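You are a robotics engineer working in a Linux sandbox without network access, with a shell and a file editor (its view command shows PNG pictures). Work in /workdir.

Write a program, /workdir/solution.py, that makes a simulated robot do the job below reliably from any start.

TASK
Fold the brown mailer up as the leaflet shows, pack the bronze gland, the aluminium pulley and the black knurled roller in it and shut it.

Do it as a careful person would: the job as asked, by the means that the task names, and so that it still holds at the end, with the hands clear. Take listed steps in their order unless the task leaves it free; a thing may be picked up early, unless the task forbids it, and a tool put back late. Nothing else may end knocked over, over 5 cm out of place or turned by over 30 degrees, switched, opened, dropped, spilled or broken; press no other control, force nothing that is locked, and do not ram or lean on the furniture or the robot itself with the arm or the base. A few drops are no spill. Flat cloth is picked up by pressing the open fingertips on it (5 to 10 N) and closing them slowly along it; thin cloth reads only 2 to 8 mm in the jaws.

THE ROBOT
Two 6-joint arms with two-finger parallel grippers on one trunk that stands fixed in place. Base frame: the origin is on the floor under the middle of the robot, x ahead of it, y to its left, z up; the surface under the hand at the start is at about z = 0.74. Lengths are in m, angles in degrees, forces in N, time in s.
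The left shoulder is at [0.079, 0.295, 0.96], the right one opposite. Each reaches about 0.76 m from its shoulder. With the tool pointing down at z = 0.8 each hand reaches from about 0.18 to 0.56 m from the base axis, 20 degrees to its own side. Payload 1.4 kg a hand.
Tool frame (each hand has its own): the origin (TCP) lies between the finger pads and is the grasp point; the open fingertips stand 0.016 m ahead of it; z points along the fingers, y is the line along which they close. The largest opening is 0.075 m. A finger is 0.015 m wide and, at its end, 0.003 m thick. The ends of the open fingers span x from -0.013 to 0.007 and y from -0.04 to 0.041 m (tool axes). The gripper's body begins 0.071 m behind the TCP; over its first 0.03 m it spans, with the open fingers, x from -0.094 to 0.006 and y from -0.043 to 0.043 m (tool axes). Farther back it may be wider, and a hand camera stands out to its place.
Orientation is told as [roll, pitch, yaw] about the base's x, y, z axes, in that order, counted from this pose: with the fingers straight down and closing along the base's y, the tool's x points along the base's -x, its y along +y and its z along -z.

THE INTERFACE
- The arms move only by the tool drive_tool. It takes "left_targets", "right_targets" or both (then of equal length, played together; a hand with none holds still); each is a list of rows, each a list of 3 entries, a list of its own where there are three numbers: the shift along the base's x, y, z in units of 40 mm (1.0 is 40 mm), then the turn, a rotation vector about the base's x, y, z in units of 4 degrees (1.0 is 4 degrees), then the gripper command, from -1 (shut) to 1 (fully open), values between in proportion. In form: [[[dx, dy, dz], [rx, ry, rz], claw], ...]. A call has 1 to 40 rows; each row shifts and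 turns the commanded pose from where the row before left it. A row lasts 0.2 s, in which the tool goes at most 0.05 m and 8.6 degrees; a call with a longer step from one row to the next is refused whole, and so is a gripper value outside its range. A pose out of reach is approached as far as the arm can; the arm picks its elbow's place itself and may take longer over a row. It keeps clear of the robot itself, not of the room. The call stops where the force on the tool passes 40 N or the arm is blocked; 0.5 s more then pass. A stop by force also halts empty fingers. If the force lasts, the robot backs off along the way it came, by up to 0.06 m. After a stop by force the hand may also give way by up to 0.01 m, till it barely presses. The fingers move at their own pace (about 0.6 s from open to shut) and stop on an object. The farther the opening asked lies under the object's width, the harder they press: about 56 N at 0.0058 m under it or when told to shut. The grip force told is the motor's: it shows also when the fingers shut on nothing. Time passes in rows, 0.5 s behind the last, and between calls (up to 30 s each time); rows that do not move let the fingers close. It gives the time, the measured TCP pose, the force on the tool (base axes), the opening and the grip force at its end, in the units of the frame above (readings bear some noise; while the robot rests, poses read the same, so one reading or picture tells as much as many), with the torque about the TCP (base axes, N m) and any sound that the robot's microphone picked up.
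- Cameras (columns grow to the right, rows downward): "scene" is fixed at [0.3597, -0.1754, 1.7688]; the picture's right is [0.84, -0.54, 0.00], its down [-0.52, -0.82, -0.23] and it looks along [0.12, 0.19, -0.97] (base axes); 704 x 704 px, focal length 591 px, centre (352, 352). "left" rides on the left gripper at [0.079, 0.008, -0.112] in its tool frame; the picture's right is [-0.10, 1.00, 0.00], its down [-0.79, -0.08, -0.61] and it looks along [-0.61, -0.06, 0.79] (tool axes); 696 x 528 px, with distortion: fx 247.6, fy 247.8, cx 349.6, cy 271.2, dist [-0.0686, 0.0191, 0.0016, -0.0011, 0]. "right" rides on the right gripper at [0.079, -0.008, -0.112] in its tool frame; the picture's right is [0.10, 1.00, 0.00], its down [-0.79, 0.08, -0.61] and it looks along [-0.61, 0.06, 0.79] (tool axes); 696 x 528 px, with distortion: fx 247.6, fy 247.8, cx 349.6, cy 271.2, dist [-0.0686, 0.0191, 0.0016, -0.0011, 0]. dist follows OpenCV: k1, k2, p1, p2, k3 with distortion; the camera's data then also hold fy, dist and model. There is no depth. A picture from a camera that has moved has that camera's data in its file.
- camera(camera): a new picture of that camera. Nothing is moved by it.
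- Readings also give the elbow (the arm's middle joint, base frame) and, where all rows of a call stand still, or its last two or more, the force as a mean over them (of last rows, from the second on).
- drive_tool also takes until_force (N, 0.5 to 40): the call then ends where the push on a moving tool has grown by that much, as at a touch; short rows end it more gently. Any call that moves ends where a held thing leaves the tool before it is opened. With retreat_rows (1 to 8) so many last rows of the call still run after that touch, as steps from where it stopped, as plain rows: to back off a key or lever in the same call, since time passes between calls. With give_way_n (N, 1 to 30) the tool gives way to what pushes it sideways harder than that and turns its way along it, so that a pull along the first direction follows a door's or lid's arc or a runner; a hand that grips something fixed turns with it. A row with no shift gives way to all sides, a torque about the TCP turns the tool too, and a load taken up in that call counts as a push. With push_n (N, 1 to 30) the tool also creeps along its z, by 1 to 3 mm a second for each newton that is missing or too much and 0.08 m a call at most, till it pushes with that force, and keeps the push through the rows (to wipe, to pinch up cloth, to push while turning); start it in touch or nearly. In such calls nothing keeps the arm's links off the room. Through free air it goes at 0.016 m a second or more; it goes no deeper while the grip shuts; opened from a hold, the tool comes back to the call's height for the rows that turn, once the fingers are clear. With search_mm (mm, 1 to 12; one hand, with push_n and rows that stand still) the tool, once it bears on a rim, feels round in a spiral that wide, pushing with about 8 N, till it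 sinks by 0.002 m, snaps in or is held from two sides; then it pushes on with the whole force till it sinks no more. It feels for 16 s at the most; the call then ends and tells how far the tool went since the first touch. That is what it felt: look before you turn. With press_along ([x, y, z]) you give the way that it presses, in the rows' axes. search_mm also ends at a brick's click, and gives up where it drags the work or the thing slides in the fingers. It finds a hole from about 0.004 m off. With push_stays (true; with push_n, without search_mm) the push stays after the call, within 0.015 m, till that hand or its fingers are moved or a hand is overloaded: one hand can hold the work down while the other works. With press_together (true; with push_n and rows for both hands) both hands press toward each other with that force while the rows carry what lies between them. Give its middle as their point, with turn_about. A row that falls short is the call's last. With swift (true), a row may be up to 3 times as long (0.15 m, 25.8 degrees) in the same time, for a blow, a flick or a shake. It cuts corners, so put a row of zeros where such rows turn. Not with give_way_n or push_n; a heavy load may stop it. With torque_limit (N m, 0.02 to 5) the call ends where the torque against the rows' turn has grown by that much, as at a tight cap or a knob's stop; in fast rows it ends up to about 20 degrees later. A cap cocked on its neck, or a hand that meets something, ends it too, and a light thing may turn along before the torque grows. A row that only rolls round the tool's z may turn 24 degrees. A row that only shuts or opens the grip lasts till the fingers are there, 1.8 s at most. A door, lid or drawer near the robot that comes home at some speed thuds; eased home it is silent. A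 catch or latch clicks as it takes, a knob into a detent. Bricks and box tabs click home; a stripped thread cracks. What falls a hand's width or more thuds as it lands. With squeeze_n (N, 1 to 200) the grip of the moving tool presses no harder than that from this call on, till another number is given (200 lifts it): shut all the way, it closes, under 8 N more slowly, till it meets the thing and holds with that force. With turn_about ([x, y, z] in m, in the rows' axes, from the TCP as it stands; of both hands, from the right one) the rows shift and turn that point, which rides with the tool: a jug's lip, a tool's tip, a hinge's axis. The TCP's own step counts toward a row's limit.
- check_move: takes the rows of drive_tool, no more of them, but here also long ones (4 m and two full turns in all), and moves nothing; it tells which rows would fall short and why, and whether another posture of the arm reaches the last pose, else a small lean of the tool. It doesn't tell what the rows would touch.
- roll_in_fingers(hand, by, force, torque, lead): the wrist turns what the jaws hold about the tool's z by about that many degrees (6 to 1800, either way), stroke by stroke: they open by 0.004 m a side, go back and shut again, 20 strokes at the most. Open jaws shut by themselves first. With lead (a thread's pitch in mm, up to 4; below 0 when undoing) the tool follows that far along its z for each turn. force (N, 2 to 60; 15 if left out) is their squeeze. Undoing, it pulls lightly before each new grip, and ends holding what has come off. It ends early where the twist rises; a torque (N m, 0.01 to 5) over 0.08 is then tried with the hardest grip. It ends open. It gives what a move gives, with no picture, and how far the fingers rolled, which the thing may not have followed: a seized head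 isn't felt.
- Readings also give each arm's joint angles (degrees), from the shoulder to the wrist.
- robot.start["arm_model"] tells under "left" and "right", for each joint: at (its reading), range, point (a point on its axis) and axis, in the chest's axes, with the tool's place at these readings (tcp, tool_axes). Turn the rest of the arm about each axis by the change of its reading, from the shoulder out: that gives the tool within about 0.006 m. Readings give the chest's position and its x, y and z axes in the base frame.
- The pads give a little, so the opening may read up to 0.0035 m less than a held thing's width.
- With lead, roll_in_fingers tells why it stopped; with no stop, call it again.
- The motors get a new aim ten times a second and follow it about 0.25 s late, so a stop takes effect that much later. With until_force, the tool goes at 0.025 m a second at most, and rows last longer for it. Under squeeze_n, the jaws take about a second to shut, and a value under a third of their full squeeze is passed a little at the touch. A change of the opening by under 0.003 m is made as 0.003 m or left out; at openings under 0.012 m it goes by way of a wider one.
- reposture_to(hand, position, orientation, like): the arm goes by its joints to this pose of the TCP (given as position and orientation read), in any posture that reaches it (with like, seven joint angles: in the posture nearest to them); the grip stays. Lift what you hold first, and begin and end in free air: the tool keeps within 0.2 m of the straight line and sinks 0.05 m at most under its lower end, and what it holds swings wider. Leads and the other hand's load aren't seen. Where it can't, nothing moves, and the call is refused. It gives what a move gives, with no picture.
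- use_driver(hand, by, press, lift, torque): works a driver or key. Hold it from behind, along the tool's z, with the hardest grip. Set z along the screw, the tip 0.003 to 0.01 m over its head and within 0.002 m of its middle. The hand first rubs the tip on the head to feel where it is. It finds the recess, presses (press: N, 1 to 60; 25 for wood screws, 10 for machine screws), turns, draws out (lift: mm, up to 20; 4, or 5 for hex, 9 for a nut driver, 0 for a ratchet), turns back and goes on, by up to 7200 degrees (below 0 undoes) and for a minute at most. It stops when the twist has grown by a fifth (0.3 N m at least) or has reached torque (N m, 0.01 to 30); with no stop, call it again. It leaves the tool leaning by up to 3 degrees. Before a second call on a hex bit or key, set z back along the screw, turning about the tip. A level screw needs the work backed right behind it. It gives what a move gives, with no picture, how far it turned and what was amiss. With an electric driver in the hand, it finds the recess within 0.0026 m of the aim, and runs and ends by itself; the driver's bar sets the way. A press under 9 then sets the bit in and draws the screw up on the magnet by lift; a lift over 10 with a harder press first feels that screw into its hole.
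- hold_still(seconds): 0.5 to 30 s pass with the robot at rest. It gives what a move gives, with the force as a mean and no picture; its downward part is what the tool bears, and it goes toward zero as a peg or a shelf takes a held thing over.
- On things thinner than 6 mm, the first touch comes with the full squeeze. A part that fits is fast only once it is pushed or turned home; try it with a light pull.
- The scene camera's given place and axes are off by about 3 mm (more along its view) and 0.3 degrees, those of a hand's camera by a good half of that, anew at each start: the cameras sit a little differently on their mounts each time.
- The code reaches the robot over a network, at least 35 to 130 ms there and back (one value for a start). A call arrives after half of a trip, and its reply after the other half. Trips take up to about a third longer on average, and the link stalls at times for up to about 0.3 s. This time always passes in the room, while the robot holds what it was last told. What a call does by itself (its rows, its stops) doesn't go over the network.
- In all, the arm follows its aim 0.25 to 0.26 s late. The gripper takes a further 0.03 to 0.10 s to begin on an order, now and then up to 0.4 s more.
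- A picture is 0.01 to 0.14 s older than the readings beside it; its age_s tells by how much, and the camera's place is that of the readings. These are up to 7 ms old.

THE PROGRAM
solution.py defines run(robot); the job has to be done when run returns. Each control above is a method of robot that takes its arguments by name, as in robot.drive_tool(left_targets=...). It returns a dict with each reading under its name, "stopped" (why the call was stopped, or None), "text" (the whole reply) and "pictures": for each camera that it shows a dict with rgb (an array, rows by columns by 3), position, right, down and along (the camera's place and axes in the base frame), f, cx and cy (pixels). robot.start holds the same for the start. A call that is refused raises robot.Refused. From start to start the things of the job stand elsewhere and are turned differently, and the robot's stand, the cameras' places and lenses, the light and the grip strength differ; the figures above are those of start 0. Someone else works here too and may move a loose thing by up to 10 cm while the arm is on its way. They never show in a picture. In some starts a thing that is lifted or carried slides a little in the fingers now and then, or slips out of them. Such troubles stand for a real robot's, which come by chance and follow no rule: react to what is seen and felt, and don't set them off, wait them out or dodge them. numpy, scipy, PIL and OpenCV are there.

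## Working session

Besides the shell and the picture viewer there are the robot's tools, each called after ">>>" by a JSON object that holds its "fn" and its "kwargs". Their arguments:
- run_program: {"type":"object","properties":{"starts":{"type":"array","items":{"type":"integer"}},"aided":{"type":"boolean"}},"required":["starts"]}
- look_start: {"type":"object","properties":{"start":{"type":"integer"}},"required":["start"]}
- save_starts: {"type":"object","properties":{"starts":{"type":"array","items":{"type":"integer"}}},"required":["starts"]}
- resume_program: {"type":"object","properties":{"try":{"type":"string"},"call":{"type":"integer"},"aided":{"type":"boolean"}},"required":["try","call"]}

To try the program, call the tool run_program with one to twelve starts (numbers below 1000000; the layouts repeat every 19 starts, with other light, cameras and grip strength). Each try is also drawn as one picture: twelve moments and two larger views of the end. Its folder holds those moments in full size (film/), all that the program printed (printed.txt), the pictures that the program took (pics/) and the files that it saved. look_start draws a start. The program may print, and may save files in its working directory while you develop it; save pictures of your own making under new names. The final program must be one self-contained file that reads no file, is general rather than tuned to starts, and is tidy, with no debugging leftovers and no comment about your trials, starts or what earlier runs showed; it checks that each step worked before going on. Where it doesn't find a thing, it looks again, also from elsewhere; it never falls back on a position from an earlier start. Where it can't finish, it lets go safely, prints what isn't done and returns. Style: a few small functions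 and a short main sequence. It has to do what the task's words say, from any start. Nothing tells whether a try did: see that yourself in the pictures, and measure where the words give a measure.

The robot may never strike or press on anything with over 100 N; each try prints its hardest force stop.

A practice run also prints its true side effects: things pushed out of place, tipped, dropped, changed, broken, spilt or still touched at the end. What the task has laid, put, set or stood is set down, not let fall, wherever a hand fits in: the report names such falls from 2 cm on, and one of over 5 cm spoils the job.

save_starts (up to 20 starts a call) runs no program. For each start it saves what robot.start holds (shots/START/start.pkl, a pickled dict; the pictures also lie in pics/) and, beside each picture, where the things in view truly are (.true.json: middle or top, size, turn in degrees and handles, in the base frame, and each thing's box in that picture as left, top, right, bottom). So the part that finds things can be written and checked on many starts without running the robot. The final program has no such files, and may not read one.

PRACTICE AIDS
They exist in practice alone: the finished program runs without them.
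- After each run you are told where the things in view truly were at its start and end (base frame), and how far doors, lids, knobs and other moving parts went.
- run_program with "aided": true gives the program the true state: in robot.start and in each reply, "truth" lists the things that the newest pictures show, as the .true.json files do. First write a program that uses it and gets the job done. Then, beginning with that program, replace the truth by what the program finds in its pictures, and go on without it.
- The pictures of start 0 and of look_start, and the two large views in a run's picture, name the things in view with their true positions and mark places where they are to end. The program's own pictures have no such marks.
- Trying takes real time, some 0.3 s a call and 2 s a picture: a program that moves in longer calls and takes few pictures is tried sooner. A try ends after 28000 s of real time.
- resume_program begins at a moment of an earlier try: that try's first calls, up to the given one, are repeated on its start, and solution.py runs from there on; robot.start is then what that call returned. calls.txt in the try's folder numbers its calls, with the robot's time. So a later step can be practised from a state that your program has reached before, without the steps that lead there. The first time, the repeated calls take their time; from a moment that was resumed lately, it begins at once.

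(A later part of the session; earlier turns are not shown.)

```bash
cd /workdir; cat dev1.py; cat hand.py
```

```text
np.set_printoptions(precision=1,suppress=True,linewidth=200); STATE=None
JOINTS=[0,1,3,4,5,6]; KP=np.array([80,80,80,10,10,10.])
def down(yaw=0,lean=0,toward=0):
    "tool down; yaw: direction (box deg) in which the body side (-x) points; fingers then lean by `lean` to point toward direction `toward`"
    return turn('z',toward)@turn('y',-lean)@turn('z',-toward)@turn('z',yaw)@TOOL_DOWN
def rotvec(R): return Rotation.from_matrix(R).as_rotvec(degrees=True)
class Arm:
    def __init__(s,h,r,cal):
        s.h=h; s.model=r['arm_model'][h] if 'arm_model' in r else ARM[h]; s.cal=np.array(cal); s.bias=np.zeros(3); s.update(r); s.cmd=s.read.copy(); s.grip=np.clip(r[h+'_opening']/0.0375-1,-1,1); s.grip=-1 if s.grip<-0.8 else s.grip
    def update(s,r):
        s.read=reading(r,s.h)@pose((0,0,TIP)); s.q=np.array(r[s.h+'_joint angles']); s.force=np.array(r[s.h+'_ft_force']); s.opening=1000*r[s.h+'_opening']
    def jac(s,q):
        P,A,T=joint_axes(s.model,q); T=T@pose((0,0,TIP))
        return np.r_[np.cross(np.radians(A),T[:3,3]-P).T,A.T][:,JOINTS],T
    def ik(s,T,q):
        q=q.copy()
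        for i in range(12):
            J,F=s.jac(q); e=np.r_[T[:3,3]-F[:3,3],rotvec(T[:3,:3]@F[:3,:3].T)]
            if np.abs(e).max()<0.2: break
            dq=np.linalg.solve(J.T@J+1e-3*np.eye(6),J.T@e); q[JOINTS]+=dq*min(1,25/np.abs(dq).max())
        return q
    def err(s,q): return s.jac(q)[0]@s.cal[:6]+np.r_[s.cal[6:9],0,0,0]
    def true(s):
        e=s.err(s.q); return pose(s.read[:3,3]+e[:3],turn(e[3:],1)@s.read[:3,:3])
    def command(s,T,q,F=None,at=(0,0,0),Mo=(0,0,0)):
        q=s.ik(T,q); e=s.err(q); C=pose(T[:3,3]-e[:3]+s.bias,turn(e[3:],-1)@T[:3,:3])
        if F is not None and np.any(F):
            J,A=s.jac(q); dq=np.zeros(7); dq[JOINTS]=np.degrees((np.degrees(J[:3].T@F)/1000+J[3:].T@(np.cross(T[:3,:3]@np.array(at,float),F)/1000+Mo))/KP); B=s.jac(q+dq)[1]
            if np.linalg.norm((B-A)[:3,3])>135: print('OFFSET',s.h,(B-A)[:3,3],F,file=__import__('sys').stderr)
            C=pose(C[:3,3]+B[:3,3]-A[:3,3],B[:3,:3]@A[:3,:3].T@C[:3,:3])
        return C,q
SHORT={'front wall':'F','back wall':'B','lid':'Lid','tuck flap':'Fl'}
class Dev:
    def __init__(s,robot,start,M=None):
        s.robot=robot; s.fake=type(robot).__name__=='Fake'; s.r=robot.start; s.T={}; s.take(s.r)
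        s.arm={h:Arm(h,s.r,CAL[start,h]) for h in('left','right')}
        s.log=[]
        if STATE and not s.fake:
            for h,(c,g,b) in STATE['arm'].items(): s.arm[h].cmd=np.array(c); s.arm[h].grip=g; s.arm[h].bias=np.array(b)
            s.T={**STATE['T'],**s.T}
        s.note()
        if 'brown mailer' not in s.T: s.look(quiet=True)
        s.frame()
    def note(s,**k):
        if s.fake: return
        s.log.append(dict(time=s.r['time'],T=dict(s.T),arm={h:(a.cmd.tolist(),float(a.grip),a.bias.tolist()) for h,a in s.arm.items()},q={h:a.q for h,a in s.arm.items()},read={h:a.read for h,a in s.arm.items()},**k))
        __import__('pickle').dump(s.log,open('log.pkl','wb'))
    def take(s,r):
        t=r.get('truth') or []
        if isinstance(t,dict): t=t['things']
        for x in t: s.T[x['name']]=x
        return t
    def frame(s):
        m=s.T['brown mailer']; s.M=pose([*(1000*np.array(m['centre'][:2])),740],turn('z',m['yaw']))
    def look(s,*cams,quiet=False):
        seen={}
        for c in cams or ['scene']:
            s.pic=s.robot.camera(camera=c)
            for x in s.take(s.pic): seen[x['name']]=x
        m=s.T['brown mailer']; A={}
        for n,x in sorted(seen.items()):
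            if 'now' in x and abs(x['now'])>0.9: w=n[13:]; A[SHORT.get(w,''.join(k[0] for k in w.split()))]=round(x['now'])
        if not quiet: print('  LOOK',place(np.linalg.inv(s.M),1000*np.array(m['centre']))[:2].round(),m['yaw'],'tilt',m['tilt'],' '.join(f'{k}={v}' for k,v in A.items()))
        s.A=__import__('collections').defaultdict(lambda:60*s.fake,{SHORT.get(n[13:],''.join(k[0] for k in n[13:].split())):x['now'] for n,x in s.T.items() if 'now' in x and not s.fake})
    def seen(s,h):
        "tip by the hand camera, flat blank only"
        p=s.robot.camera(camera=h); s.take(p); a=s.arm[h]; tool=reading(s.r,h)
        x,n,m,e=fit_camera(View(p['pictures'][h]),s.M,tool,a.opening); R=tool[:3,:3]
        x=x-np.r_[R@a.cal[9:12]+np.cross(np.radians(R@a.cal[12:]),R@[-79,0,128]),R@a.cal[12:]]; x-=a.err(a.q)
        print('  SEEN extra',x[:3]@s.M[:3,:3],x[3:]@s.M[:3,:3],n,m)
    def tip(s,h,off=(0,0,0)): return place(np.linalg.inv(s.M)@s.arm[h].true(),off)
    def restore(s,old):
        D={h:(place(C,(0,0,-TIP))-place(R,(0,0,-TIP)),rotvec(C[:3,:3]@R[:3,:3].T)) for h,(C,R) in old.items()}; n=int(max(max(np.linalg.norm(p)/20,np.linalg.norm(r)/6) for p,r in D.values()))+1
        r=s.robot.drive_tool(**{h+'_targets':[[list(p/n/40),list(w/n/4),float(s.arm[h].grip)]]*n for h,(p,w) in D.items()}); print('  RESTORED',s.r['stopped'][:70],r['stopped'])
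        for h,b in s.arm.items(): b.update(r); b.cmd=old[h][0]
    def jaws(s,h,mm,n=1,**kw):
        a=s.arm[h]; a.grip=mm/37.5-1; s.r=s.robot.drive_tool(**{h+'_targets':[[[0,0,0],[0,0,0],float(a.grip)]]*n},**kw)
        old={k:(b.cmd,b.read) for k,b in s.arm.items()}
        for b in s.arm.values(): b.update(s.r)
        if s.r['stopped']: s.restore(old)
        s.note(); print(f"  jaws {h[0]} {a.opening:.1f} {s.r[h+'_grip_force']}",s.r['stopped'] or '',*[l for l in s.r['text'].split('\n') if 'click' in l or 'sound' in l])
    def go(s,left=None,right=None,step=40,off=(0,0,0),tag='',soft=False,**kw):
        P={h:v for h,v in(('left',left),('right',right)) if v}
        rows={h:[] for h in P}; Q={h:s.arm[h].q for h in P}
        for i in range(max(map(len,P.values()))):
            D={};n=1
            for h,v in P.items():
                a=s.arm[h]; w=v[min(i,len(v)-1)]; F=None; at=off if h==list(P)[0] else (0,0,0); Mo=np.zeros(3)
                for x in w[2:]:
                    if isinstance(x,dict): at=x.get('at',at); Mo=s.M[:3,:3]@np.array(x.get('M',Mo),float)
                    elif np.ndim(x): F=s.M[:3,:3]@np.array(x,float)
                    else: a.grip=x
                C,Q[h]=a.command(s.M@pose(w[0],w[1])@pose(-np.array(at,float)),Q[h],F,at,Mo)
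                dp=place(C,(0,0,-TIP))-place(a.cmd,(0,0,-TIP)); dr=rotvec(C[:3,:3]@a.cmd[:3,:3].T)
                n=max(n,int(np.ceil(np.linalg.norm(dp)/step-1e-6)),int(np.ceil(np.linalg.norm(dr)/8))); D[h]=dp,dr; a.cmd=C
            for h,(dp,dr) in D.items(): rows[h]+=[[list(dp/n/40),list(dr/n/4),float(s.arm[h].grip)]]*n
        N=len(rows[h]); was={k:a.read for k,a in s.arm.items()}
        for i in range(0,N,40):
            s.r=s.robot.drive_tool(**{h+'_targets':v[i:i+40] for h,v in rows.items()},**kw)
            for a in s.arm.values(): a.update(s.r)
            if s.r['stopped']:
                print('  STOP',s.r['stopped'][:185],'of',N)
                if 'until_force' not in kw and not soft: s.look('left','right','scene'); raise SystemExit
                if 'held thing' in s.r['stopped']: s.restore({k:(a.cmd,a.read if k in P else was[k]) for k,a in s.arm.items()})
                else:
                    for a in s.arm.values(): a.cmd=a.read.copy()
                break
        for h in P:
            a=s.arm[h]; w=P[h][-1]; gap=np.linalg.norm((a.cmd-a.read)[:3,3])
            if not any(np.ndim(x) for x in w[2:]) and tag=='-' and 'short by' not in s.r['text']:
                if np.linalg.norm((a.cmd-a.read)[:3,3]-a.bias)>9: print('  GAP',h,(a.cmd-a.read)[:3,3],a.bias)
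                a.bias+=0.4*np.clip((a.cmd-a.read)[:3,3]-a.bias,-8,8)
            if 'short by' in s.r['text'] and gap>10 and not any(np.ndim(x) for x in w[2:]): a.cmd=a.read.copy(); a.cmd[:3,3]+=a.bias; print('  RESYNC',h)
        s.note(rows=rows,free={h:not any(np.ndim(x) for x in P[h][-1][2:]) and tag=='-' for h in P})
        ex=[l for l in s.r['text'].split('\n') if not l.startswith(('left_','right_','chest','time','left joints','right joints','truth','stops so far'))]
        ex=[e for e in ex if not e.startswith('stopped in')]
        if tag!='-' or ex: print(tag,*[f"{h[0]} {s.tip(h,off)} F{s.arm[h].force@s.M[:3,:3]} o{s.arm[h].opening:.0f}" for h in P],*[e.split('as far as the arm can')[-1][:130] for e in ex])
        return s.r
def hand(side,out=0,fwd=0,yaw=0,swing=0):
    return turn('z',-side*swing)@turn('x',fwd)@turn('y',side*out)@turn('z',90+side*yaw)@TOOL_DOWN
def polar(h,u,a,r,t=0):
    u=np.array(u,float); z=np.array([0,0,1.]); c,s=np.cos(np.radians(a)),np.sin(np.radians(a))
    return np.array(h,float)+r*(u*c+z*s)+t*(z*c-u*s)
H={-1:'left',1:'right'}
def hold(d,side,xy,R,n=22,above=110):
    h=H[side]; p=np.array([*xy,5.])
    d.go(**{h:[(p-above*R[:,2],R,-1),(p,R)]},step=25,tag='-')
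    d.go(**{h:[(p-[0,0,2],R,(0,0,-n))]},step=12,tag='hold')
def away(d,side,dist=100):
    a=d.arm[H[side]]; T=np.linalg.inv(d.M)@a.true(); d.go(**{H[side]:[(T[:3,3],T[:3,:3]),(T[:3,3]-dist*T[:3,2],T[:3,:3])]},step=15,tag='-')
V=lambda *a:np.array(a,float)
def radial(side,xy):
    v=V(*xy[:2])-[60,-300*side]; return turn('z',np.degrees(np.arctan2(v[1],v[0])))@turn('y',-np.interp(np.hypot(*v),[380,500,600,700],[0,22,37,52]))@TOOL_DOWN
def park(d):
    M=d.M; d.M=pose((0,0,740)); P=lambda n:1000*np.array(d.T[n]['centre'][:2])
    d.go(**{H[s]:[(V(330,-s*300,170),radial(s,(330,-s*300)),1)] for s in(-1,1)},tag='-'); d.look(quiet=True)
    for n,s,to in(('bronze gland',-1,(350,440)),('aluminium pulley',-1,(450,440)),('black knurled roller',1,(380,-440))):
        h=H[s]; q=V(*to,3); Q=radial(s,q); old=V(0,0)
        while np.abs(P(n)-old).max()>4:
            old=P(n); p=V(*old,3); R=radial(s,p); p=p+6*R[:,2]*[1,1,0]; d.go(**{h:[(p+[0,0,60],R,1),(p+[0,0,35],R)]},step=30,tag='-'); d.look(h,'scene',quiet=True)
        d.go(**{h:[(p,R)]},step=20,tag='-'); d.go(**{h:[(p,R,-1)]},squeeze_n=30,tag='-')
        d.go(**{h:[(p+[0,0,30],R),(q+[0,0,30],Q),(q+[0,0,10],Q),(q,Q)]},step=30,tag='-'); d.go(**{h:[(q,Q,1)]},squeeze_n=200,tag='-'); d.go(**{h:[(q+[0,0,90],Q)]},tag='-')
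    d.M=M

def settle(d,h,p,R,at=(0,0,0),*extra):
    "go to p in free air, correcting by the readings"
    p=V(*p); e=0*p
    for k in range(3):
        d.go(**{h:[(p+e,R,*extra)]},off=at,step=15,tag='-'); m=p-d.tip(h,at); e=e+0.8*m
        if np.abs(m[:2]).max()<1: break
    return e*[1,1,0]
def back_pinch(d,side,then):
    h=H[side]; p=V(109*side,48.9,3); R=lambda a:hand(side,0,a,90); at=(0,36.5*side,0); F=(0,-5,-25); go=lambda *w,**k:d.go(**{h:list(w)},**k)
    go((p+[0,0,50],R(-2),0.867),(p+[0,0,15],R(-2)),off=at,tag='-'); p=p+settle(d,h,p+[0,0,6],R(-2),at); print(d.tip(h,at),d.arm[h].opening)
    if not d.fake: d.seen(h)
    go((p,R(-2)),(p,R(-2),(0,0,F[2])),off=at,step=10,tag='-')
    go((p,R(-2),-1,F),off=at,squeeze_n=18,tag='-'); o=d.arm[h].opening
    go(*[(p,R(a),F,dict(M=(0.25,0,0))) for a in(8,15,20)],off=(0,side*(o/2+2),0),step=10,tag=f'rolled {o}'); d.look(h)
    assert d.A['B']>10
    then()
    go((p,R(20),1,(0,0,-10)),off=at,squeeze_n=200,tag='-')
    go((p,R(20)),(p+[5*side,-25,45],R(20)),off=at,step=20,tag='-'); d.look(h)
I=np.interp
def L(d,tag=''):
    d.look('left','right','scene')
    if tag: print('==',tag,d.r['time'])
def overfold(d,h,C,u,target,dwell):
    f=5; a=135
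    for k in range(9):
        d.go(**{h:[(*C(a+3),V(0,-0.25*u*f,-f))]},step=10,tag='-'); t=d.tip(h); a=183-np.degrees(np.arctan2(t[2]-1.5,54-u*t[1])); print(f'  f{f:.0f} a{a:.0f}',end='')
        if a>target-1 or f>=27 or d.fake and k>3: break
        f+=np.clip(0.5*(target-a),1.5,5)
    print(); L(d); d.robot.hold_still(seconds=dwell); L(d); return min(a,160)
def back2(d,a0=40,target=157):
    hold(d,1,(185,0),hand(1,35,0,0),above=110,n=20)
    R=lambda a:hand(-1,I(a,[45,95,130,170],[68,62,30,20]),0,I(a,[95,135],[0,80]),I(a,[45,90,120,170],[8,-8,-25,-10]))
    C=lambda a,X=-55:(polar((X,54,1.5),(0,1,0),a,I(a,[95,130],[190,56]),I(a,[95,130],[-8,-3])),R(a))
    S=lambda a:(C(a,-110)[0],hand(-1,62,0,0,20))
    d.go(left=[S(a0-10),C(a0-10)]+[C(a) for a in(45,60,80,90,100,110,120,130,138)],step=20); L(d)
    a=overfold(d,'left',C,1,target,10)
    d.go(left=[C(a)]+[C(a) for a in range(140,79,-10)]+[C(76),S(76)],step=25,tag='-'); away(d,1,70); L(d,'back2'); d.frame()
def ear_point(s,e,a,w,r=38,z=31,t=-4):
    n=f"{H[s]} {e} ear"; return place(panel_poses({e:w,n:a})[n],(s*(95+r),(54+z)*(1 if e=='back' else -1),t))
def back_ear(d,s):
    w=min(d.A['B'],90) if not d.fake else 85; h=H[s]; go=lambda *w,**k:d.go(**{h:list(w)},**k)
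    R=lambda a:hand(s,I(a,[120,170],[60,52]),0,0,I(a,[0,90,140,175],[0,5,30,55]))
    C=lambda a:(ear_point(s,'back',a,I(a,[30,90,140],[w,min(w,89),78]),r=I(a,[120,170],[41,37]),z=I(a,[0,40,90],[11,13,24])),R(a)); p=C(-25)[0]
    go((V(s*220,20,100),R(0),-1),(V(s*190,116,50),R(0)),(V(s*113,116,16),R(0)),(V(s*116,88,13),R(0)),step=25,tag='-')
    sweep(d,h,C,(-25,0,20,40,60,80,100,120,135,150,165,176),2,5); L(d); d.robot.hold_still(seconds=6)
    p=C(80)[0]; go(*[C(a) for a in(160,140,120,100,80)],(p+[s*50,-10,60],R(80)),step=25,tag='-'); L(d,'back ear')
def front_ear(d,s,w=84,o=55):
    h=H[s]; go=lambda *w,**k:d.go(**{h:list(w)},**k); at=(0,-s*(o/2+1),0)
    R=lambda a:hand(s,40,0,90,I(a,[0,90],[15,0])); C=lambda a:(ear_point(s,'front',a,w),R(a)); p=C(-25)[0]
    go((V(s*190,-40,130),R(0),o/37.5-1),(p+[0,0,70],R(0)),C(-25),off=at,tag='-')
    go(*[C(a) for a in(0,20,40,60,80,100,120,135)],off=at,step=12); L(d)
    go(pinch_pose(s,w),step=8,tag='-'); d.jaws(h,0,squeeze_n=28); go((*pinch_pose(s,w),(0,0,-14)),step=10,tag='pinched',soft=True); L(d,'front ear')
def pinch_pose(s,a): return polar((s*64,-54,1.5),(0,-1,0),a,33,1),hand(s,40,90-a,90)

BASE=pose((0,0,740)); CANON=turn('z',-90)
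def planar(x,y,yaw): return pose((x,y,740),turn('z',yaw))
def where(d): return V(*d.M[:2,3],np.degrees(np.arctan2(d.M[1,0],d.M[0,0])))
def wrap(a): return (a+180)%360-180
def presser(s,p): return CANON@hand(s,20,I(np.hypot(p[0]-60,p[1]+300*s),[400,520],[0,18]),90)
SPOTS=[(s*x,y,0) for s in(-1,1) for x,y in((205,0),(131,0),(118,87),(118,-87),(112,175),(50,255),(60,170),(60,-90))]
def slide(d,goal,edge,press=9):
    now=where(d); e=V(*goal)-now; e[2]=wrap(e[2]); poses=[planar(*(now+e*t)) for t in np.linspace(0,1,2+int(abs(e[2])/12))]
    P=np.array([place(M,SPOTS) for M in poses])
    ok={s:((P[...,0]>max(265,edge+20))&(np.hypot(P[...,0]-60,P[...,1]+300*s)<500)&(np.hypot(P[...,0]-60,P[...,1]+300*s)>240)).all(0) for s in(-1,1)}
    gap,i,j=max(((P[:,i,1]-P[:,j,1]).min(),i,j) for i in np.flatnonzero(ok[-1]) for j in np.flatnonzero(ok[1])); print('stroke',now,e,SPOTS[i],SPOTS[j],gap)
    T={-1:P[:,i]-[0,0,740],1:P[:,j]-[0,0,740]}; M=d.M; d.M=BASE; up=lambda z:V(0,0,z); R={s:presser(s,max(T[s],key=lambda p:np.hypot(p[0]-60,p[1]+300*s))) for s in T}
    both=lambda f,**k:d.go(**{H[s]:f(s,T[s],R[s]) for s in T},**k)
    both(lambda s,t,R:[(t[0]+up(60),R,-1),(t[0]+up(8),R)],step=40,tag='-')
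    drag=lambda a,b:(b-a)/max(np.linalg.norm(b-a),1)*(0.35*press+1.5)
    both(lambda s,t,R:[(t[0]+up(2),R,up(-press)),(t[0]+up(2),R,up(-press))],step=10,tag='-')
< truncated lines 215-319 >
...(d,h,p,R); L(d)
    d.jaws(h,0,squeeze_n=9); L(d); p=clamp_pose(s)[0]+e
    for f in(8,16): go((p,R,(0,-1,-f)),step=8,tag='wipe',soft=True); L(d)
def unclamp(d,s):
    h=H[s]; p,R=clamp_pose(s,10); d.go(**{h:[(p,R)]},tag='-'); d.jaws(h,49,squeeze_n=200); d.go(**{h:[(p+[0,-25,100],R)]},step=20,tag='-')
def chain_arc(s,a,r=118): return polar((s*98.3,-5,1.5),(s,0,0),a,r,-3),hand(s,I(a,[30,50,90],[52,45,25]),I(a,[20,60],[10,28]),0)

def lift_lid(d,s=1):
    "hand s grips the front wall and tips the box so that the other finger gets under the flap"
    h,g=H[s],H[-s]; p,Q=wall_pose(s,86); T=pose((0,0,4))@about((0,-54,0),turn('x',13))
    R=lambda a:hand(-s,60,0,0,I(a,[0,60,100],[22,5,-5])); C=lambda a,X=62:(polar((-s*X,54,1.5),(0,1,0),a,186,-8),R(a))
    d.go(**{h:[(p,Q),(place(T,p),T[:3,:3]@Q)],g:[(V(-s*200,100,110),R(0),-1),(V(-s*130,235,60),R(0))]},step=30,tag='lifted'); L(d)
    d.go(**{g:[C(5,120),C(5),C(10)]},step=20,tag='under'); L(d)
    d.go(**{h:[(p,Q)]},step=10,tag='-'); L(d); free_front(d,s,(0,30,25))
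    hold(d,s,(s*55,-10),hand(s,30,8,90),above=75,n=15); L(d); d.frame(); assert d.A['B']>6
    d.go(**{g:[C(a) for a in(20,30,45,60,75,90)]},step=20); L(d)
    d.go(**{g:[C(a) for a in(75,60,45,33)]+[C(33,130)]},step=25,tag='-'); away(d,s,110); L(d,'back1'); d.frame(); assert d.A['B']>25
def chain_C(s,a,r=118): return polar((s*98.3,-5,1.5),(s,0,0),a,r,I(a,[20,50],[-9,-3])),hand(s,I(a,[20,50,90],[58,50,25]),I(a,[20,60,90],[0,20,30]),0)
def chain_lift(d,s,held,T,n=14):
    h,g=H[s],H[-s]; p,Q=held; C=lambda a:chain_C(s,a); R=C(0)[1]
    d.go(**{g:[(p,Q),(place(T,p),T[:3,:3]@Q)],h:[(V(s*220,-20,150),R,-1),(V(s*262,-5,70),R)]},step=20,tag='lifted',soft=True)
    d.go(**{h:[(V(s*255,-5,12),R),(V(s*220,-5,12),R)]},step=15,tag='under'); L(d)
    d.go(**{g:[(p,Q),(p,Q,(0,0,-n))],h:[C(17),C(22)]},step=10,tag='set',soft=True); L(d); d.frame(); assert d.A[h[0]+'ow']>8
    d.go(**{h:[C(a) for a in(35,50,65,80,90)]},step=15,tag='up'); L(d,'up')
def chain_down(d,s): d.go(**{H[s]:[chain_C(s,a) for a in(70,50,30,18)]+[chain_C(s,18,165),(V(s*250,0,130),chain_C(s,18)[1])]},step=20,tag='-')
def rods_pose(s,z): 
    R=hand(s,67,0,90); return V(s*93,0,z)+R@V(-6,0,28),R
def rods(d,s):
    h=H[s]; go=lambda *w,**k:d.go(**{h:list(w)},**k); p,R=rods_pose(s,74); F=lambda f:(V(0,0,-f),dict(at=(6,0,-28))); P=lambda z,f:(V(s*93,0,z),R,*F(f))
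    go((p+[s*30,-10,60],R,0.7),(p+[0,0,15],R),step=25,tag='-'); e=settle(d,h,p,R); L(d)
    go(P(66,.01),P(63,13),step=10,tag='rods'); L(d)
    for o,z in((48,61),(32,56)): d.jaws(h,o); go(P(z,14),step=10,tag=f'rods {o}',soft=True); L(d)
def unrods(d,s):
    p,R=rods_pose(s,60); d.go(**{H[s]:[(p,R),(p+[0,0,25],R),(p+[s*60,-10,70],R)]},step=20,tag='-')
def wall_grip(s): return V(s*95,32,23),hand(s,0,46,0)
def leave(d,s):
    h=H[s]; p,R=wall_grip(s); d.go(**{h:[(p+[0,0,4],R)]},tag='-'); d.jaws(h,50,squeeze_n=200); L(d)
    d.go(**{h:[(p+[0,-20,75],R),(p+[s*80,-20,100],hand(s,25,30,0))]},step=20,tag='-'); L(d,'left')
def haul(d,s,goal):
    h=H[s]; p,R=wall_pose(s,84); now=where(d); e=V(*goal)-now; e[2]=wrap(e[2]); T=np.linalg.inv(d.M)@planar(*(now+e)); p,R=place(T,p),T[:3,:3]@R
    d.go(**{h:[(p,R),(p,R),(p,R,(0,0,-14))]},step=12,tag='hauled')
    if d.fake: d.T['brown mailer'].update(centre=[goal[0]/1000,goal[1]/1000,.741],yaw=goal[2])
    L(d); d.frame(); print('at',where(d))

def pack(d,name,s,spot,fwd,dia,to=None):
    h=H[s]; go=lambda *w,**k:d.go(**{h:list(w)},**k); inv=np.linalg.inv(d.M); xy=1000*V(*d.T[name]['centre'][:2]); v=xy-[60,-300*s]; az=np.degrees(np.arctan2(v[1],v[0]))
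    R=inv[:3,:3]@turn('z',az)@turn('y',-fwd)@TOOL_DOWN; p=place(inv,(*(xy+4*v/np.linalg.norm(v)),746)); up=lambda z:V(0,0,z)
    go((p+up(130),R,1),(p+up(40),R),tag='-'); go((p,R),step=15,tag='-'); d.jaws(h,0,n=3,squeeze_n=55)
    Q=hand(s,0,fwd,0); q=V(spot[0],spot[1]+4,9)
    go((p+up(20),R),step=15,tag='lift',soft=True); go((p+up(110),R),step=30,tag='lift',soft=True)
    if d.arm[h].opening<30 and not d.fake: d.jaws(h,75); L(d); return pack(d,name,s,spot,fwd,dia,to)
    go((V(s*200,-30,125),Q),(q+up(105)+[0,-15,0],Q),step=30,tag='-'); e=settle(d,h,q+up(45),Q); print(d.tip(h)); go((q+e,Q),step=10,tag='set'); d.jaws(h,dia+7,squeeze_n=200)
    go((q+e+up(28),Q),step=12,tag='-')
    if to:
        u=np.sign(to); a=V(spot[0]-u*(dia/2+10),q[1]-2,10); d.jaws(h,0); go((a+e+up(25),Q),(a+e,Q),(V(to-u*(dia/2+3),a[1],10)+e,Q,(u,0,0)),step=10,tag='pushed'); go((V(to-u*(dia/2+9),a[1],30),Q),step=12,tag='-')
    go((V(0,-15,125),Q),(V(s*200,-30,140),Q),step=25,tag='-'); L(d); d.frame(); print(name,place(np.linalg.inv(d.M),1000*V(*d.T[name]['centre'])),d.T[name]['tilt'])
def lid_grip(s,back=0): R=hand(s,68,0,90); return V(s*72,53,128)-back*R[:,2],R
def hold_lid(d,s):
    h=H[s]; go=lambda *w,**k:d.go(**{h:list(w)},**k)
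    go((V(s*210,10,150),hand(s,40,10,45),-0.1),lid_grip(s,95),lid_grip(s,40),step=30,tag='-'); e=settle(d,h,*lid_grip(s)); d.jaws(h,0,n=2,squeeze_n=45); go((*lid_grip(s),(0,0,-8)),step=10,tag='lid held'); L(d); d.frame()
def free_lid(d,s,o=30):
    h=H[s]; d.go(**{h:[lid_grip(s)]},tag='-'); d.jaws(h,o,squeeze_n=200); d.go(**{h:[lid_grip(s,100)]},step=20,tag='-')
def flap(d,s=1,to=128,dwell=8):
    h=H[s]; go=lambda *w,**k:d.go(**{h:list(w)},**k); R=lambda a:hand(s,I(a,[0,90],[62,52]),I(a,[60,125],[0,45]),0)
    C=lambda a,X=45:(polar((s*X,54,172),(0,1,0),90+a,47,I(a,[0,90],[-7,-3])),R(a))
    go((V(s*200,20,200),R(0),-1),C(-25,170),C(-25),step=30,tag='-')
    sweep(d,h,C,(0,20,40,60,80,100,115,to),1.5,6); L(d)
    d.robot.hold_still(seconds=dwell); go(*[C(a) for a in(105,85,65,45)],C(45,170),step=25,tag='-'); L(d,'flap'); d.frame()
def wing(d,s,o=58):
    h=H[s]; go=lambda *w,**k:d.go(**{h:list(w)},**k); at=(0,s*(o/2+1),0)
    R=lambda a:hand(s,70,0,90,I(a,[0,90],[10,0]))
    C=lambda a:(polar2(s,a),R(a))
    go((V(s*200,50,150),R(0),o/37.5-1),(V(s*185,72,125),R(0)),(V(s*128,72,110),R(0)),off=at,step=30,tag='-')
    for A in((0,20,40,60),(80,100,120,140)): go(*[(*C(a),2.5*V(-s*np.sin(np.radians(a)),-np.cos(np.radians(a)),0)) for a in A],off=at,step=12,tag='wing'); L(d)
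    go(wing_pinch(s),step=8,tag='-'); d.jaws(h,0,n=2,squeeze_n=28); go((*wing_pinch(s),(0,0,-8)),step=10,tag='pinched',soft=True); L(d,'wing'); d.frame()
def wing_pinch(s,back=0): R=hand(s,70,0,90); return V(s*56,51,116)-back*R[:,2],R
def free_wing(d,s):
    h=H[s]; d.go(**{h:[wing_pinch(s)]},tag='-'); d.jaws(h,50,squeeze_n=200); d.go(**{h:[wing_pinch(s,100)]},step=15,tag='-')
def polar2(s,a,r=40,t=-4):
    c,n=np.cos(np.radians(a)),np.sin(np.radians(a)); return V(s*(87+r*c-t*n),54-r*n-t*c,I(a,[0,90],[110,116]))
def lid_turn(s,t,back=0): T=about((0,54,67.5),turn('x',t)); R=hand(s,I(t,[15,60],[70,72]),0,90); return place(T,V(s*58,51,113)-back*R[:,2]),T[:3,:3]@R
def bend_lid(d,to=48,back=25):
    u=lambda a:V(0,-np.sin(np.radians(a)),np.cos(np.radians(a)))
    W=lambda s,t,f:(*lid_turn(s,t),V(0,0,-I(t,[0,40],[5,1]))+f*u(t+90))
    for A in((10,20,30),(40,to)): d.go(**{H[s]:[W(s,t,1) for t in A] for s in(-1,1)},step=10,tag='bent',soft=True); L(d)
    d.robot.hold_still(seconds=8); d.go(**{H[s]:[W(s,t,0) for t in(36,)]+[lid_turn(s,back)] for s in(-1,1)},step=10,tag='back',soft=True); L(d); d.frame()
    for s in(-1,1): d.jaws(H[s],44,squeeze_n=200)
    d.go(**{H[s]:[lid_turn(s,back,100)] for s in(-1,1)},step=15,tag='-'); L(d,'bent'); d.frame()
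def shut(d):
    u=lambda a:V(0,-np.sin(np.radians(a)),np.cos(np.radians(a))); n=lambda a:u(a-90); R=hand(1,46,11,90,8); S=hand(1,48,0,90,0); a0=d.A['Lid'] if not d.fake else 30
    Q=lambda a:hand(-1,I(a,[0,50,90],[62,50,35]),I(a,[50,90],[0,10]),0,I(a,[0,40],[4,0]))
    B=lambda a,X=-15,r=85:(V(X,54,67.5)+r*u(a)+I(a,[50,90],[7,3])*n(a),Q(a))
    C=lambda f,t=50,gap=4:(V(20,54,67.5)+104.5*u(t)+42*u(t+f)+gap*n(t+f),R)
    d.go(left=[(V(-190,50,160),hand(-1,58,10,0,10),-1),B(a0-18,-110),B(a0-12)],right=[(V(190,-60,150),S,-1)],step=30,tag='-')
    sweep(d,'left',B,(a0,(a0+50)/2,50),.5,3); L(d,'lid 50'); d.frame()
    d.go(right=[(C(66,gap=28)[0],S),C(70,gap=12)],step=20,tag='-')
    sweep(d,'right',C,(75,88,100,112),1,5); L(d,'flap in')
    d.go(right=[(*C(112,54),V(0,3,0))],left=[(*B(54),-2*n(54))],step=8,tag='-')
    d.go(left=[(*B(a),-2.5*n(a)) for a in(58,62,68)],step=8,tag='68'); L(d,'lid 68')
    d.go(right=[(V(35,-70,95),R),(V(160,-60,150),S)],step=20,tag='-'); L(d); d.frame()
    d.go(left=[(*B(a),-4*n(a)) for a in(75,83,90)],step=8,tag='90'); L(d)
    d.go(left=[(*B(90),V(0,0,-12))],step=8,tag='pressed'); L(d); d.robot.hold_still(seconds=5)
    d.go(left=[B(90),(V(-30,-30,130),Q(90)),(V(-200,-20,170),Q(90))],step=20,tag='-'); L(d); d.robot.hold_still(seconds=10); L(d,'end')
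from geo import *
from cal import ARM
from scipy.spatial import ConvexHull
np.set_printoptions(precision=0,suppress=True,linewidth=200)
JOINTS=[0,1,3,4,5,6]
def down(yaw=0,lean=0,toward=0): return turn('z',toward)@turn('y',-lean)@turn('z',-toward)@turn('z',yaw)@TOOL_DOWN
def rotvec(R): return Rotation.from_matrix(R).as_rotvec(degrees=True)
def box(x0,x1,y0,y1,z0,z1): return np.array([(x,y,z) for x in(x0,x1) for y in(y0,y1) for z in(z0,z1)],float)
def cyl(c,axis,r,h0,h1,n=10):
    axis=np.array(axis,float); axis=axis/np.linalg.norm(axis); u=np.cross(axis,[.3,.5,.8]); u/=np.linalg.norm(u); v=np.cross(axis,u)
    return np.array([np.array(c)+h*axis+r*(np.cos(a)*u+np.sin(a)*v) for h in(h0,h1) for a in np.arange(n)*2*np.pi/n])
FZ=[(16,-6,5,2),(0,-18,6,5),(-20,-42,6,10),(-40,-70,6,20),(-55,-90,6,30),(-71,-92,6,30)]
def hand_parts(opening):
    "convex parts in the TCP frame"
    g=opening/2; P={}
    for s in(-1,1):
        for i,(a,b) in enumerate(zip(FZ,FZ[1:])):
            P[f'f{i}{"-+"[s>0]}']=np.array([(x,s*(g+y),z) for z,x0,x1,t in(a,b) for x in(x0,x1) for y in(0,t)],float)
    P['body']=box(-94,6,-45,45,-101,-71); P['motor']=cyl((-44,0,0),(0,0,-1),29,101,200)
    c=np.array([79,0,-112.]); al=np.array([-.61,0,.79]); dn=np.array([-.79,0,-.61])
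    P['cam']=np.array([c+a*al+b*dn+[0,y,0] for a in(0,-20) for b in(-11,11) for y in(-20,20)])
    P['stick']=box(-20,75,-10,10,-126,-118)
    return P
def ik(h,T,q=None):
    m=ARM[h]; q=np.array(m['at'] if q is None else q,float)
    for i in range(60):
        P,A,F=joint_axes(m,q); F=F@pose((0,0,TIP)); J=np.r_[np.cross(np.radians(A),F[:3,3]-P).T,3*A.T][:,JOINTS]
        e=np.r_[T[:3,3]-F[:3,3],3*rotvec(T[:3,:3]@F[:3,:3].T)]
        if np.abs(e).max()<0.2: break
        dq=np.linalg.solve(J.T@J+1e-2*np.eye(6),J.T@e); q[JOINTS]+=dq*min(1,15/np.abs(dq).max())
        q=np.clip(q,*np.array(m['range']).T)
    return q,np.abs(e).max()
def arm_parts(h,M,p,R,opening=0):
    T=M@pose(p,R); q,e=ik(h,T); P,A,F=joint_axes(ARM[h],q); I=np.linalg.inv(M)
    parts={n:place(pose(p,R)@pose((0,0,-TIP)),v) for n,v in hand_parts(opening).items()}
    if e<1:
        L=np.linalg.norm(P[4]-P[3])
        for n,v in dict(drum=cyl(P[5],A[5],34,-5,47),j4=cyl(P[4],A[4],34,-35,35),fore=cyl(P[3],P[4]-P[3],30,0,L),upper=cyl(P[1],P[3]-P[1],35,0,264)).items(): parts[n]=place(I,v)
    lim=np.array(ARM[h]['range']); marg=np.minimum(q-lim[:,0],lim[:,1]-q)[JOINTS]
    return parts,q[JOINTS],e,marg.min()
def outline_pts(o,step=5):
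    o=np.array(o,float); lo,hi=o.min(0),o.max(0)
    G=[(x,y) for x in np.arange(lo[0],hi[0],step) for y in np.arange(lo[1],hi[1],step) if cv2.pointPolygonTest(np.float32(o),(x,y),False)>0]
    for a,b in zip(o,np.roll(o,-1,0)): G+=list(np.linspace(a,b,int(np.linalg.norm(b-a)/2)+2))
    return np.c_[np.array(G),np.zeros(len(G))]
PTS={n:outline_pts(v[3]) for n,v in PANELS.items()}
def sd(hull,pts): E=ConvexHull(hull).equations; return (pts@E[:,:3].T+E[:,3]).max(1).min()
def dense(v):
    i,j=np.triu_indices(len(v),1); return np.vstack([v]+[v[i]*t+v[j]*(1-t) for t in(.25,.5,.75)])
def F(**k):
    "F=front B=back L=lid Fl=flap; e,o,t,i,w with optional l/r prefix"
    full={'e':['front ear','back ear'],'fe':['front ear'],'be':['back ear'],'o':['outer'],'t':['top'],'i':['inner'],'w':['wing']}; out={}
    for n,a in k.items():
        if n in('F','B','L','Fl'): out[dict(F='front',B='back',L='lid',Fl='flap')[n]]=a; continue
        sides=['left','right']
        if n not in full: sides=[dict(l='left',r='right')[n[0]]]; n=n[1:]
        for s in sides:
            for w in full[n]: out[f'{s} {w}']=a
    return out
SCENES=[]
def check(tag,folds,left=None,right=None,xc=400,yc=0,near=12,draw=False,yaw=-90):
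    M=pose((xc,yc,740),turn('z',yaw)); PP=panel_poses(folds); pts={n:place(PP[n],PTS[n]) for n in PANELS}; out=[]; A={}
    plate=place(np.linalg.inv(M),box(-100,178,-450,450,800,890)); trunk=place(np.linalg.inv(M),box(-100,150,-200,200,890,1200))
    for h,w in(('left',left),('right',right)):
        if w is None: continue
        parts,q,e,marg=arm_parts(h,M,*w); A[h]=parts; s=f'{h[0].upper()}:'+(f' UNREACH {e:.0f} {q}' if e>1 else f' lim{marg:.0f}{q}' if marg<10 else '')
        for n,P in pts.items():
            d,k=min((sd(v,P)-1.5,k) for k,v in parts.items())
            if d<near: s+=f' {"".join(x[0] for x in n.split()) if " " in n else n}/{k}={d:.0f}'
        d,k=min((v[:,2].min(),k) for k,v in parts.items() if k[:2] not in('f0','f1'))
        if d<near: s+=f' table/{k}={d:.0f}'
        d,k=min((min(sd(plate,dense(v)),sd(trunk,dense(v))),k) for k,v in parts.items() if k!='upper')
        if d<25: s+=f' plate/{k}={d:.0f}'
        out.append(s)
    if len(A)==2:
        d,k=min((min(sd(v,dense(u)),sd(u,dense(v))),a+'-'+b) for a,v in A['left'].items() for b,u in A['right'].items() if np.linalg.norm(v.mean(0)-u.mean(0))<220) if any(np.linalg.norm(v.mean(0)-u.mean(0))<220 for v in A['left'].values() for u in A['right'].values()) else (99,'')
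        if d<20: out.append(f'hands {k}={d:.0f}')
    print(tag,' | '.join(out))
    if draw: SCENES.append((tag,PP,A))
def render(w=400):
    rows=[]
    for tag,PP,A in SCENES:
        ims=[]
        for ax,c in[(((1,0,0),(0,0,-1)),(0,0,140)),(((0,1,0),(0,0,-1)),(0,0,140)),(((1,0,0),(0,-1,0)),(0,20,0))]:
            im=np.full((int(w*.75),w,3),255,np.uint8); f=lambda P:np.round(((P-c)@np.array(ax).T*w/520+[w/2,w*.375])*16).astype(np.int32)
            for n,v in PANELS.items(): cv2.polylines(im,[f(place(PP[n],np.c_[np.array(v[3],float),np.zeros(len(v[3]))]))],True,(30,90,160),1,cv2.LINE_AA,4)
            for h,parts in A.items():
                for k,v in parts.items():
                    if k!='upper': cv2.polylines(im,[cv2.convexHull(f(v))],True,(200,60,0) if h=='left' else (0,140,0),1,cv2.LINE_AA,4)
            cv2.putText(im,tag,(3,12),0,.4,(0,0,0)); ims.append(im)
        rows.append(np.hstack(ims))
    cv2.imwrite('/workdir/v/a.png',np.vstack(rows))
def hand(side,out=0,fwd=0,yaw=0,swing=0):
    "side -1 left/+1 right; yaw 0: default (closing along X), 90: body side inward (closing along Y); out: hand leans outward; fwd: hand leans toward robot; swing: about Z, + = fingers point toward lid"
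    return turn('z',-side*swing)@turn('x',fwd)@turn('y',side*out)@turn('z',90+side*yaw)@TOOL_DOWN
def arcp(r,a): return r*np.cos(np.radians(a)),1.5+r*np.sin(np.radians(a))
```

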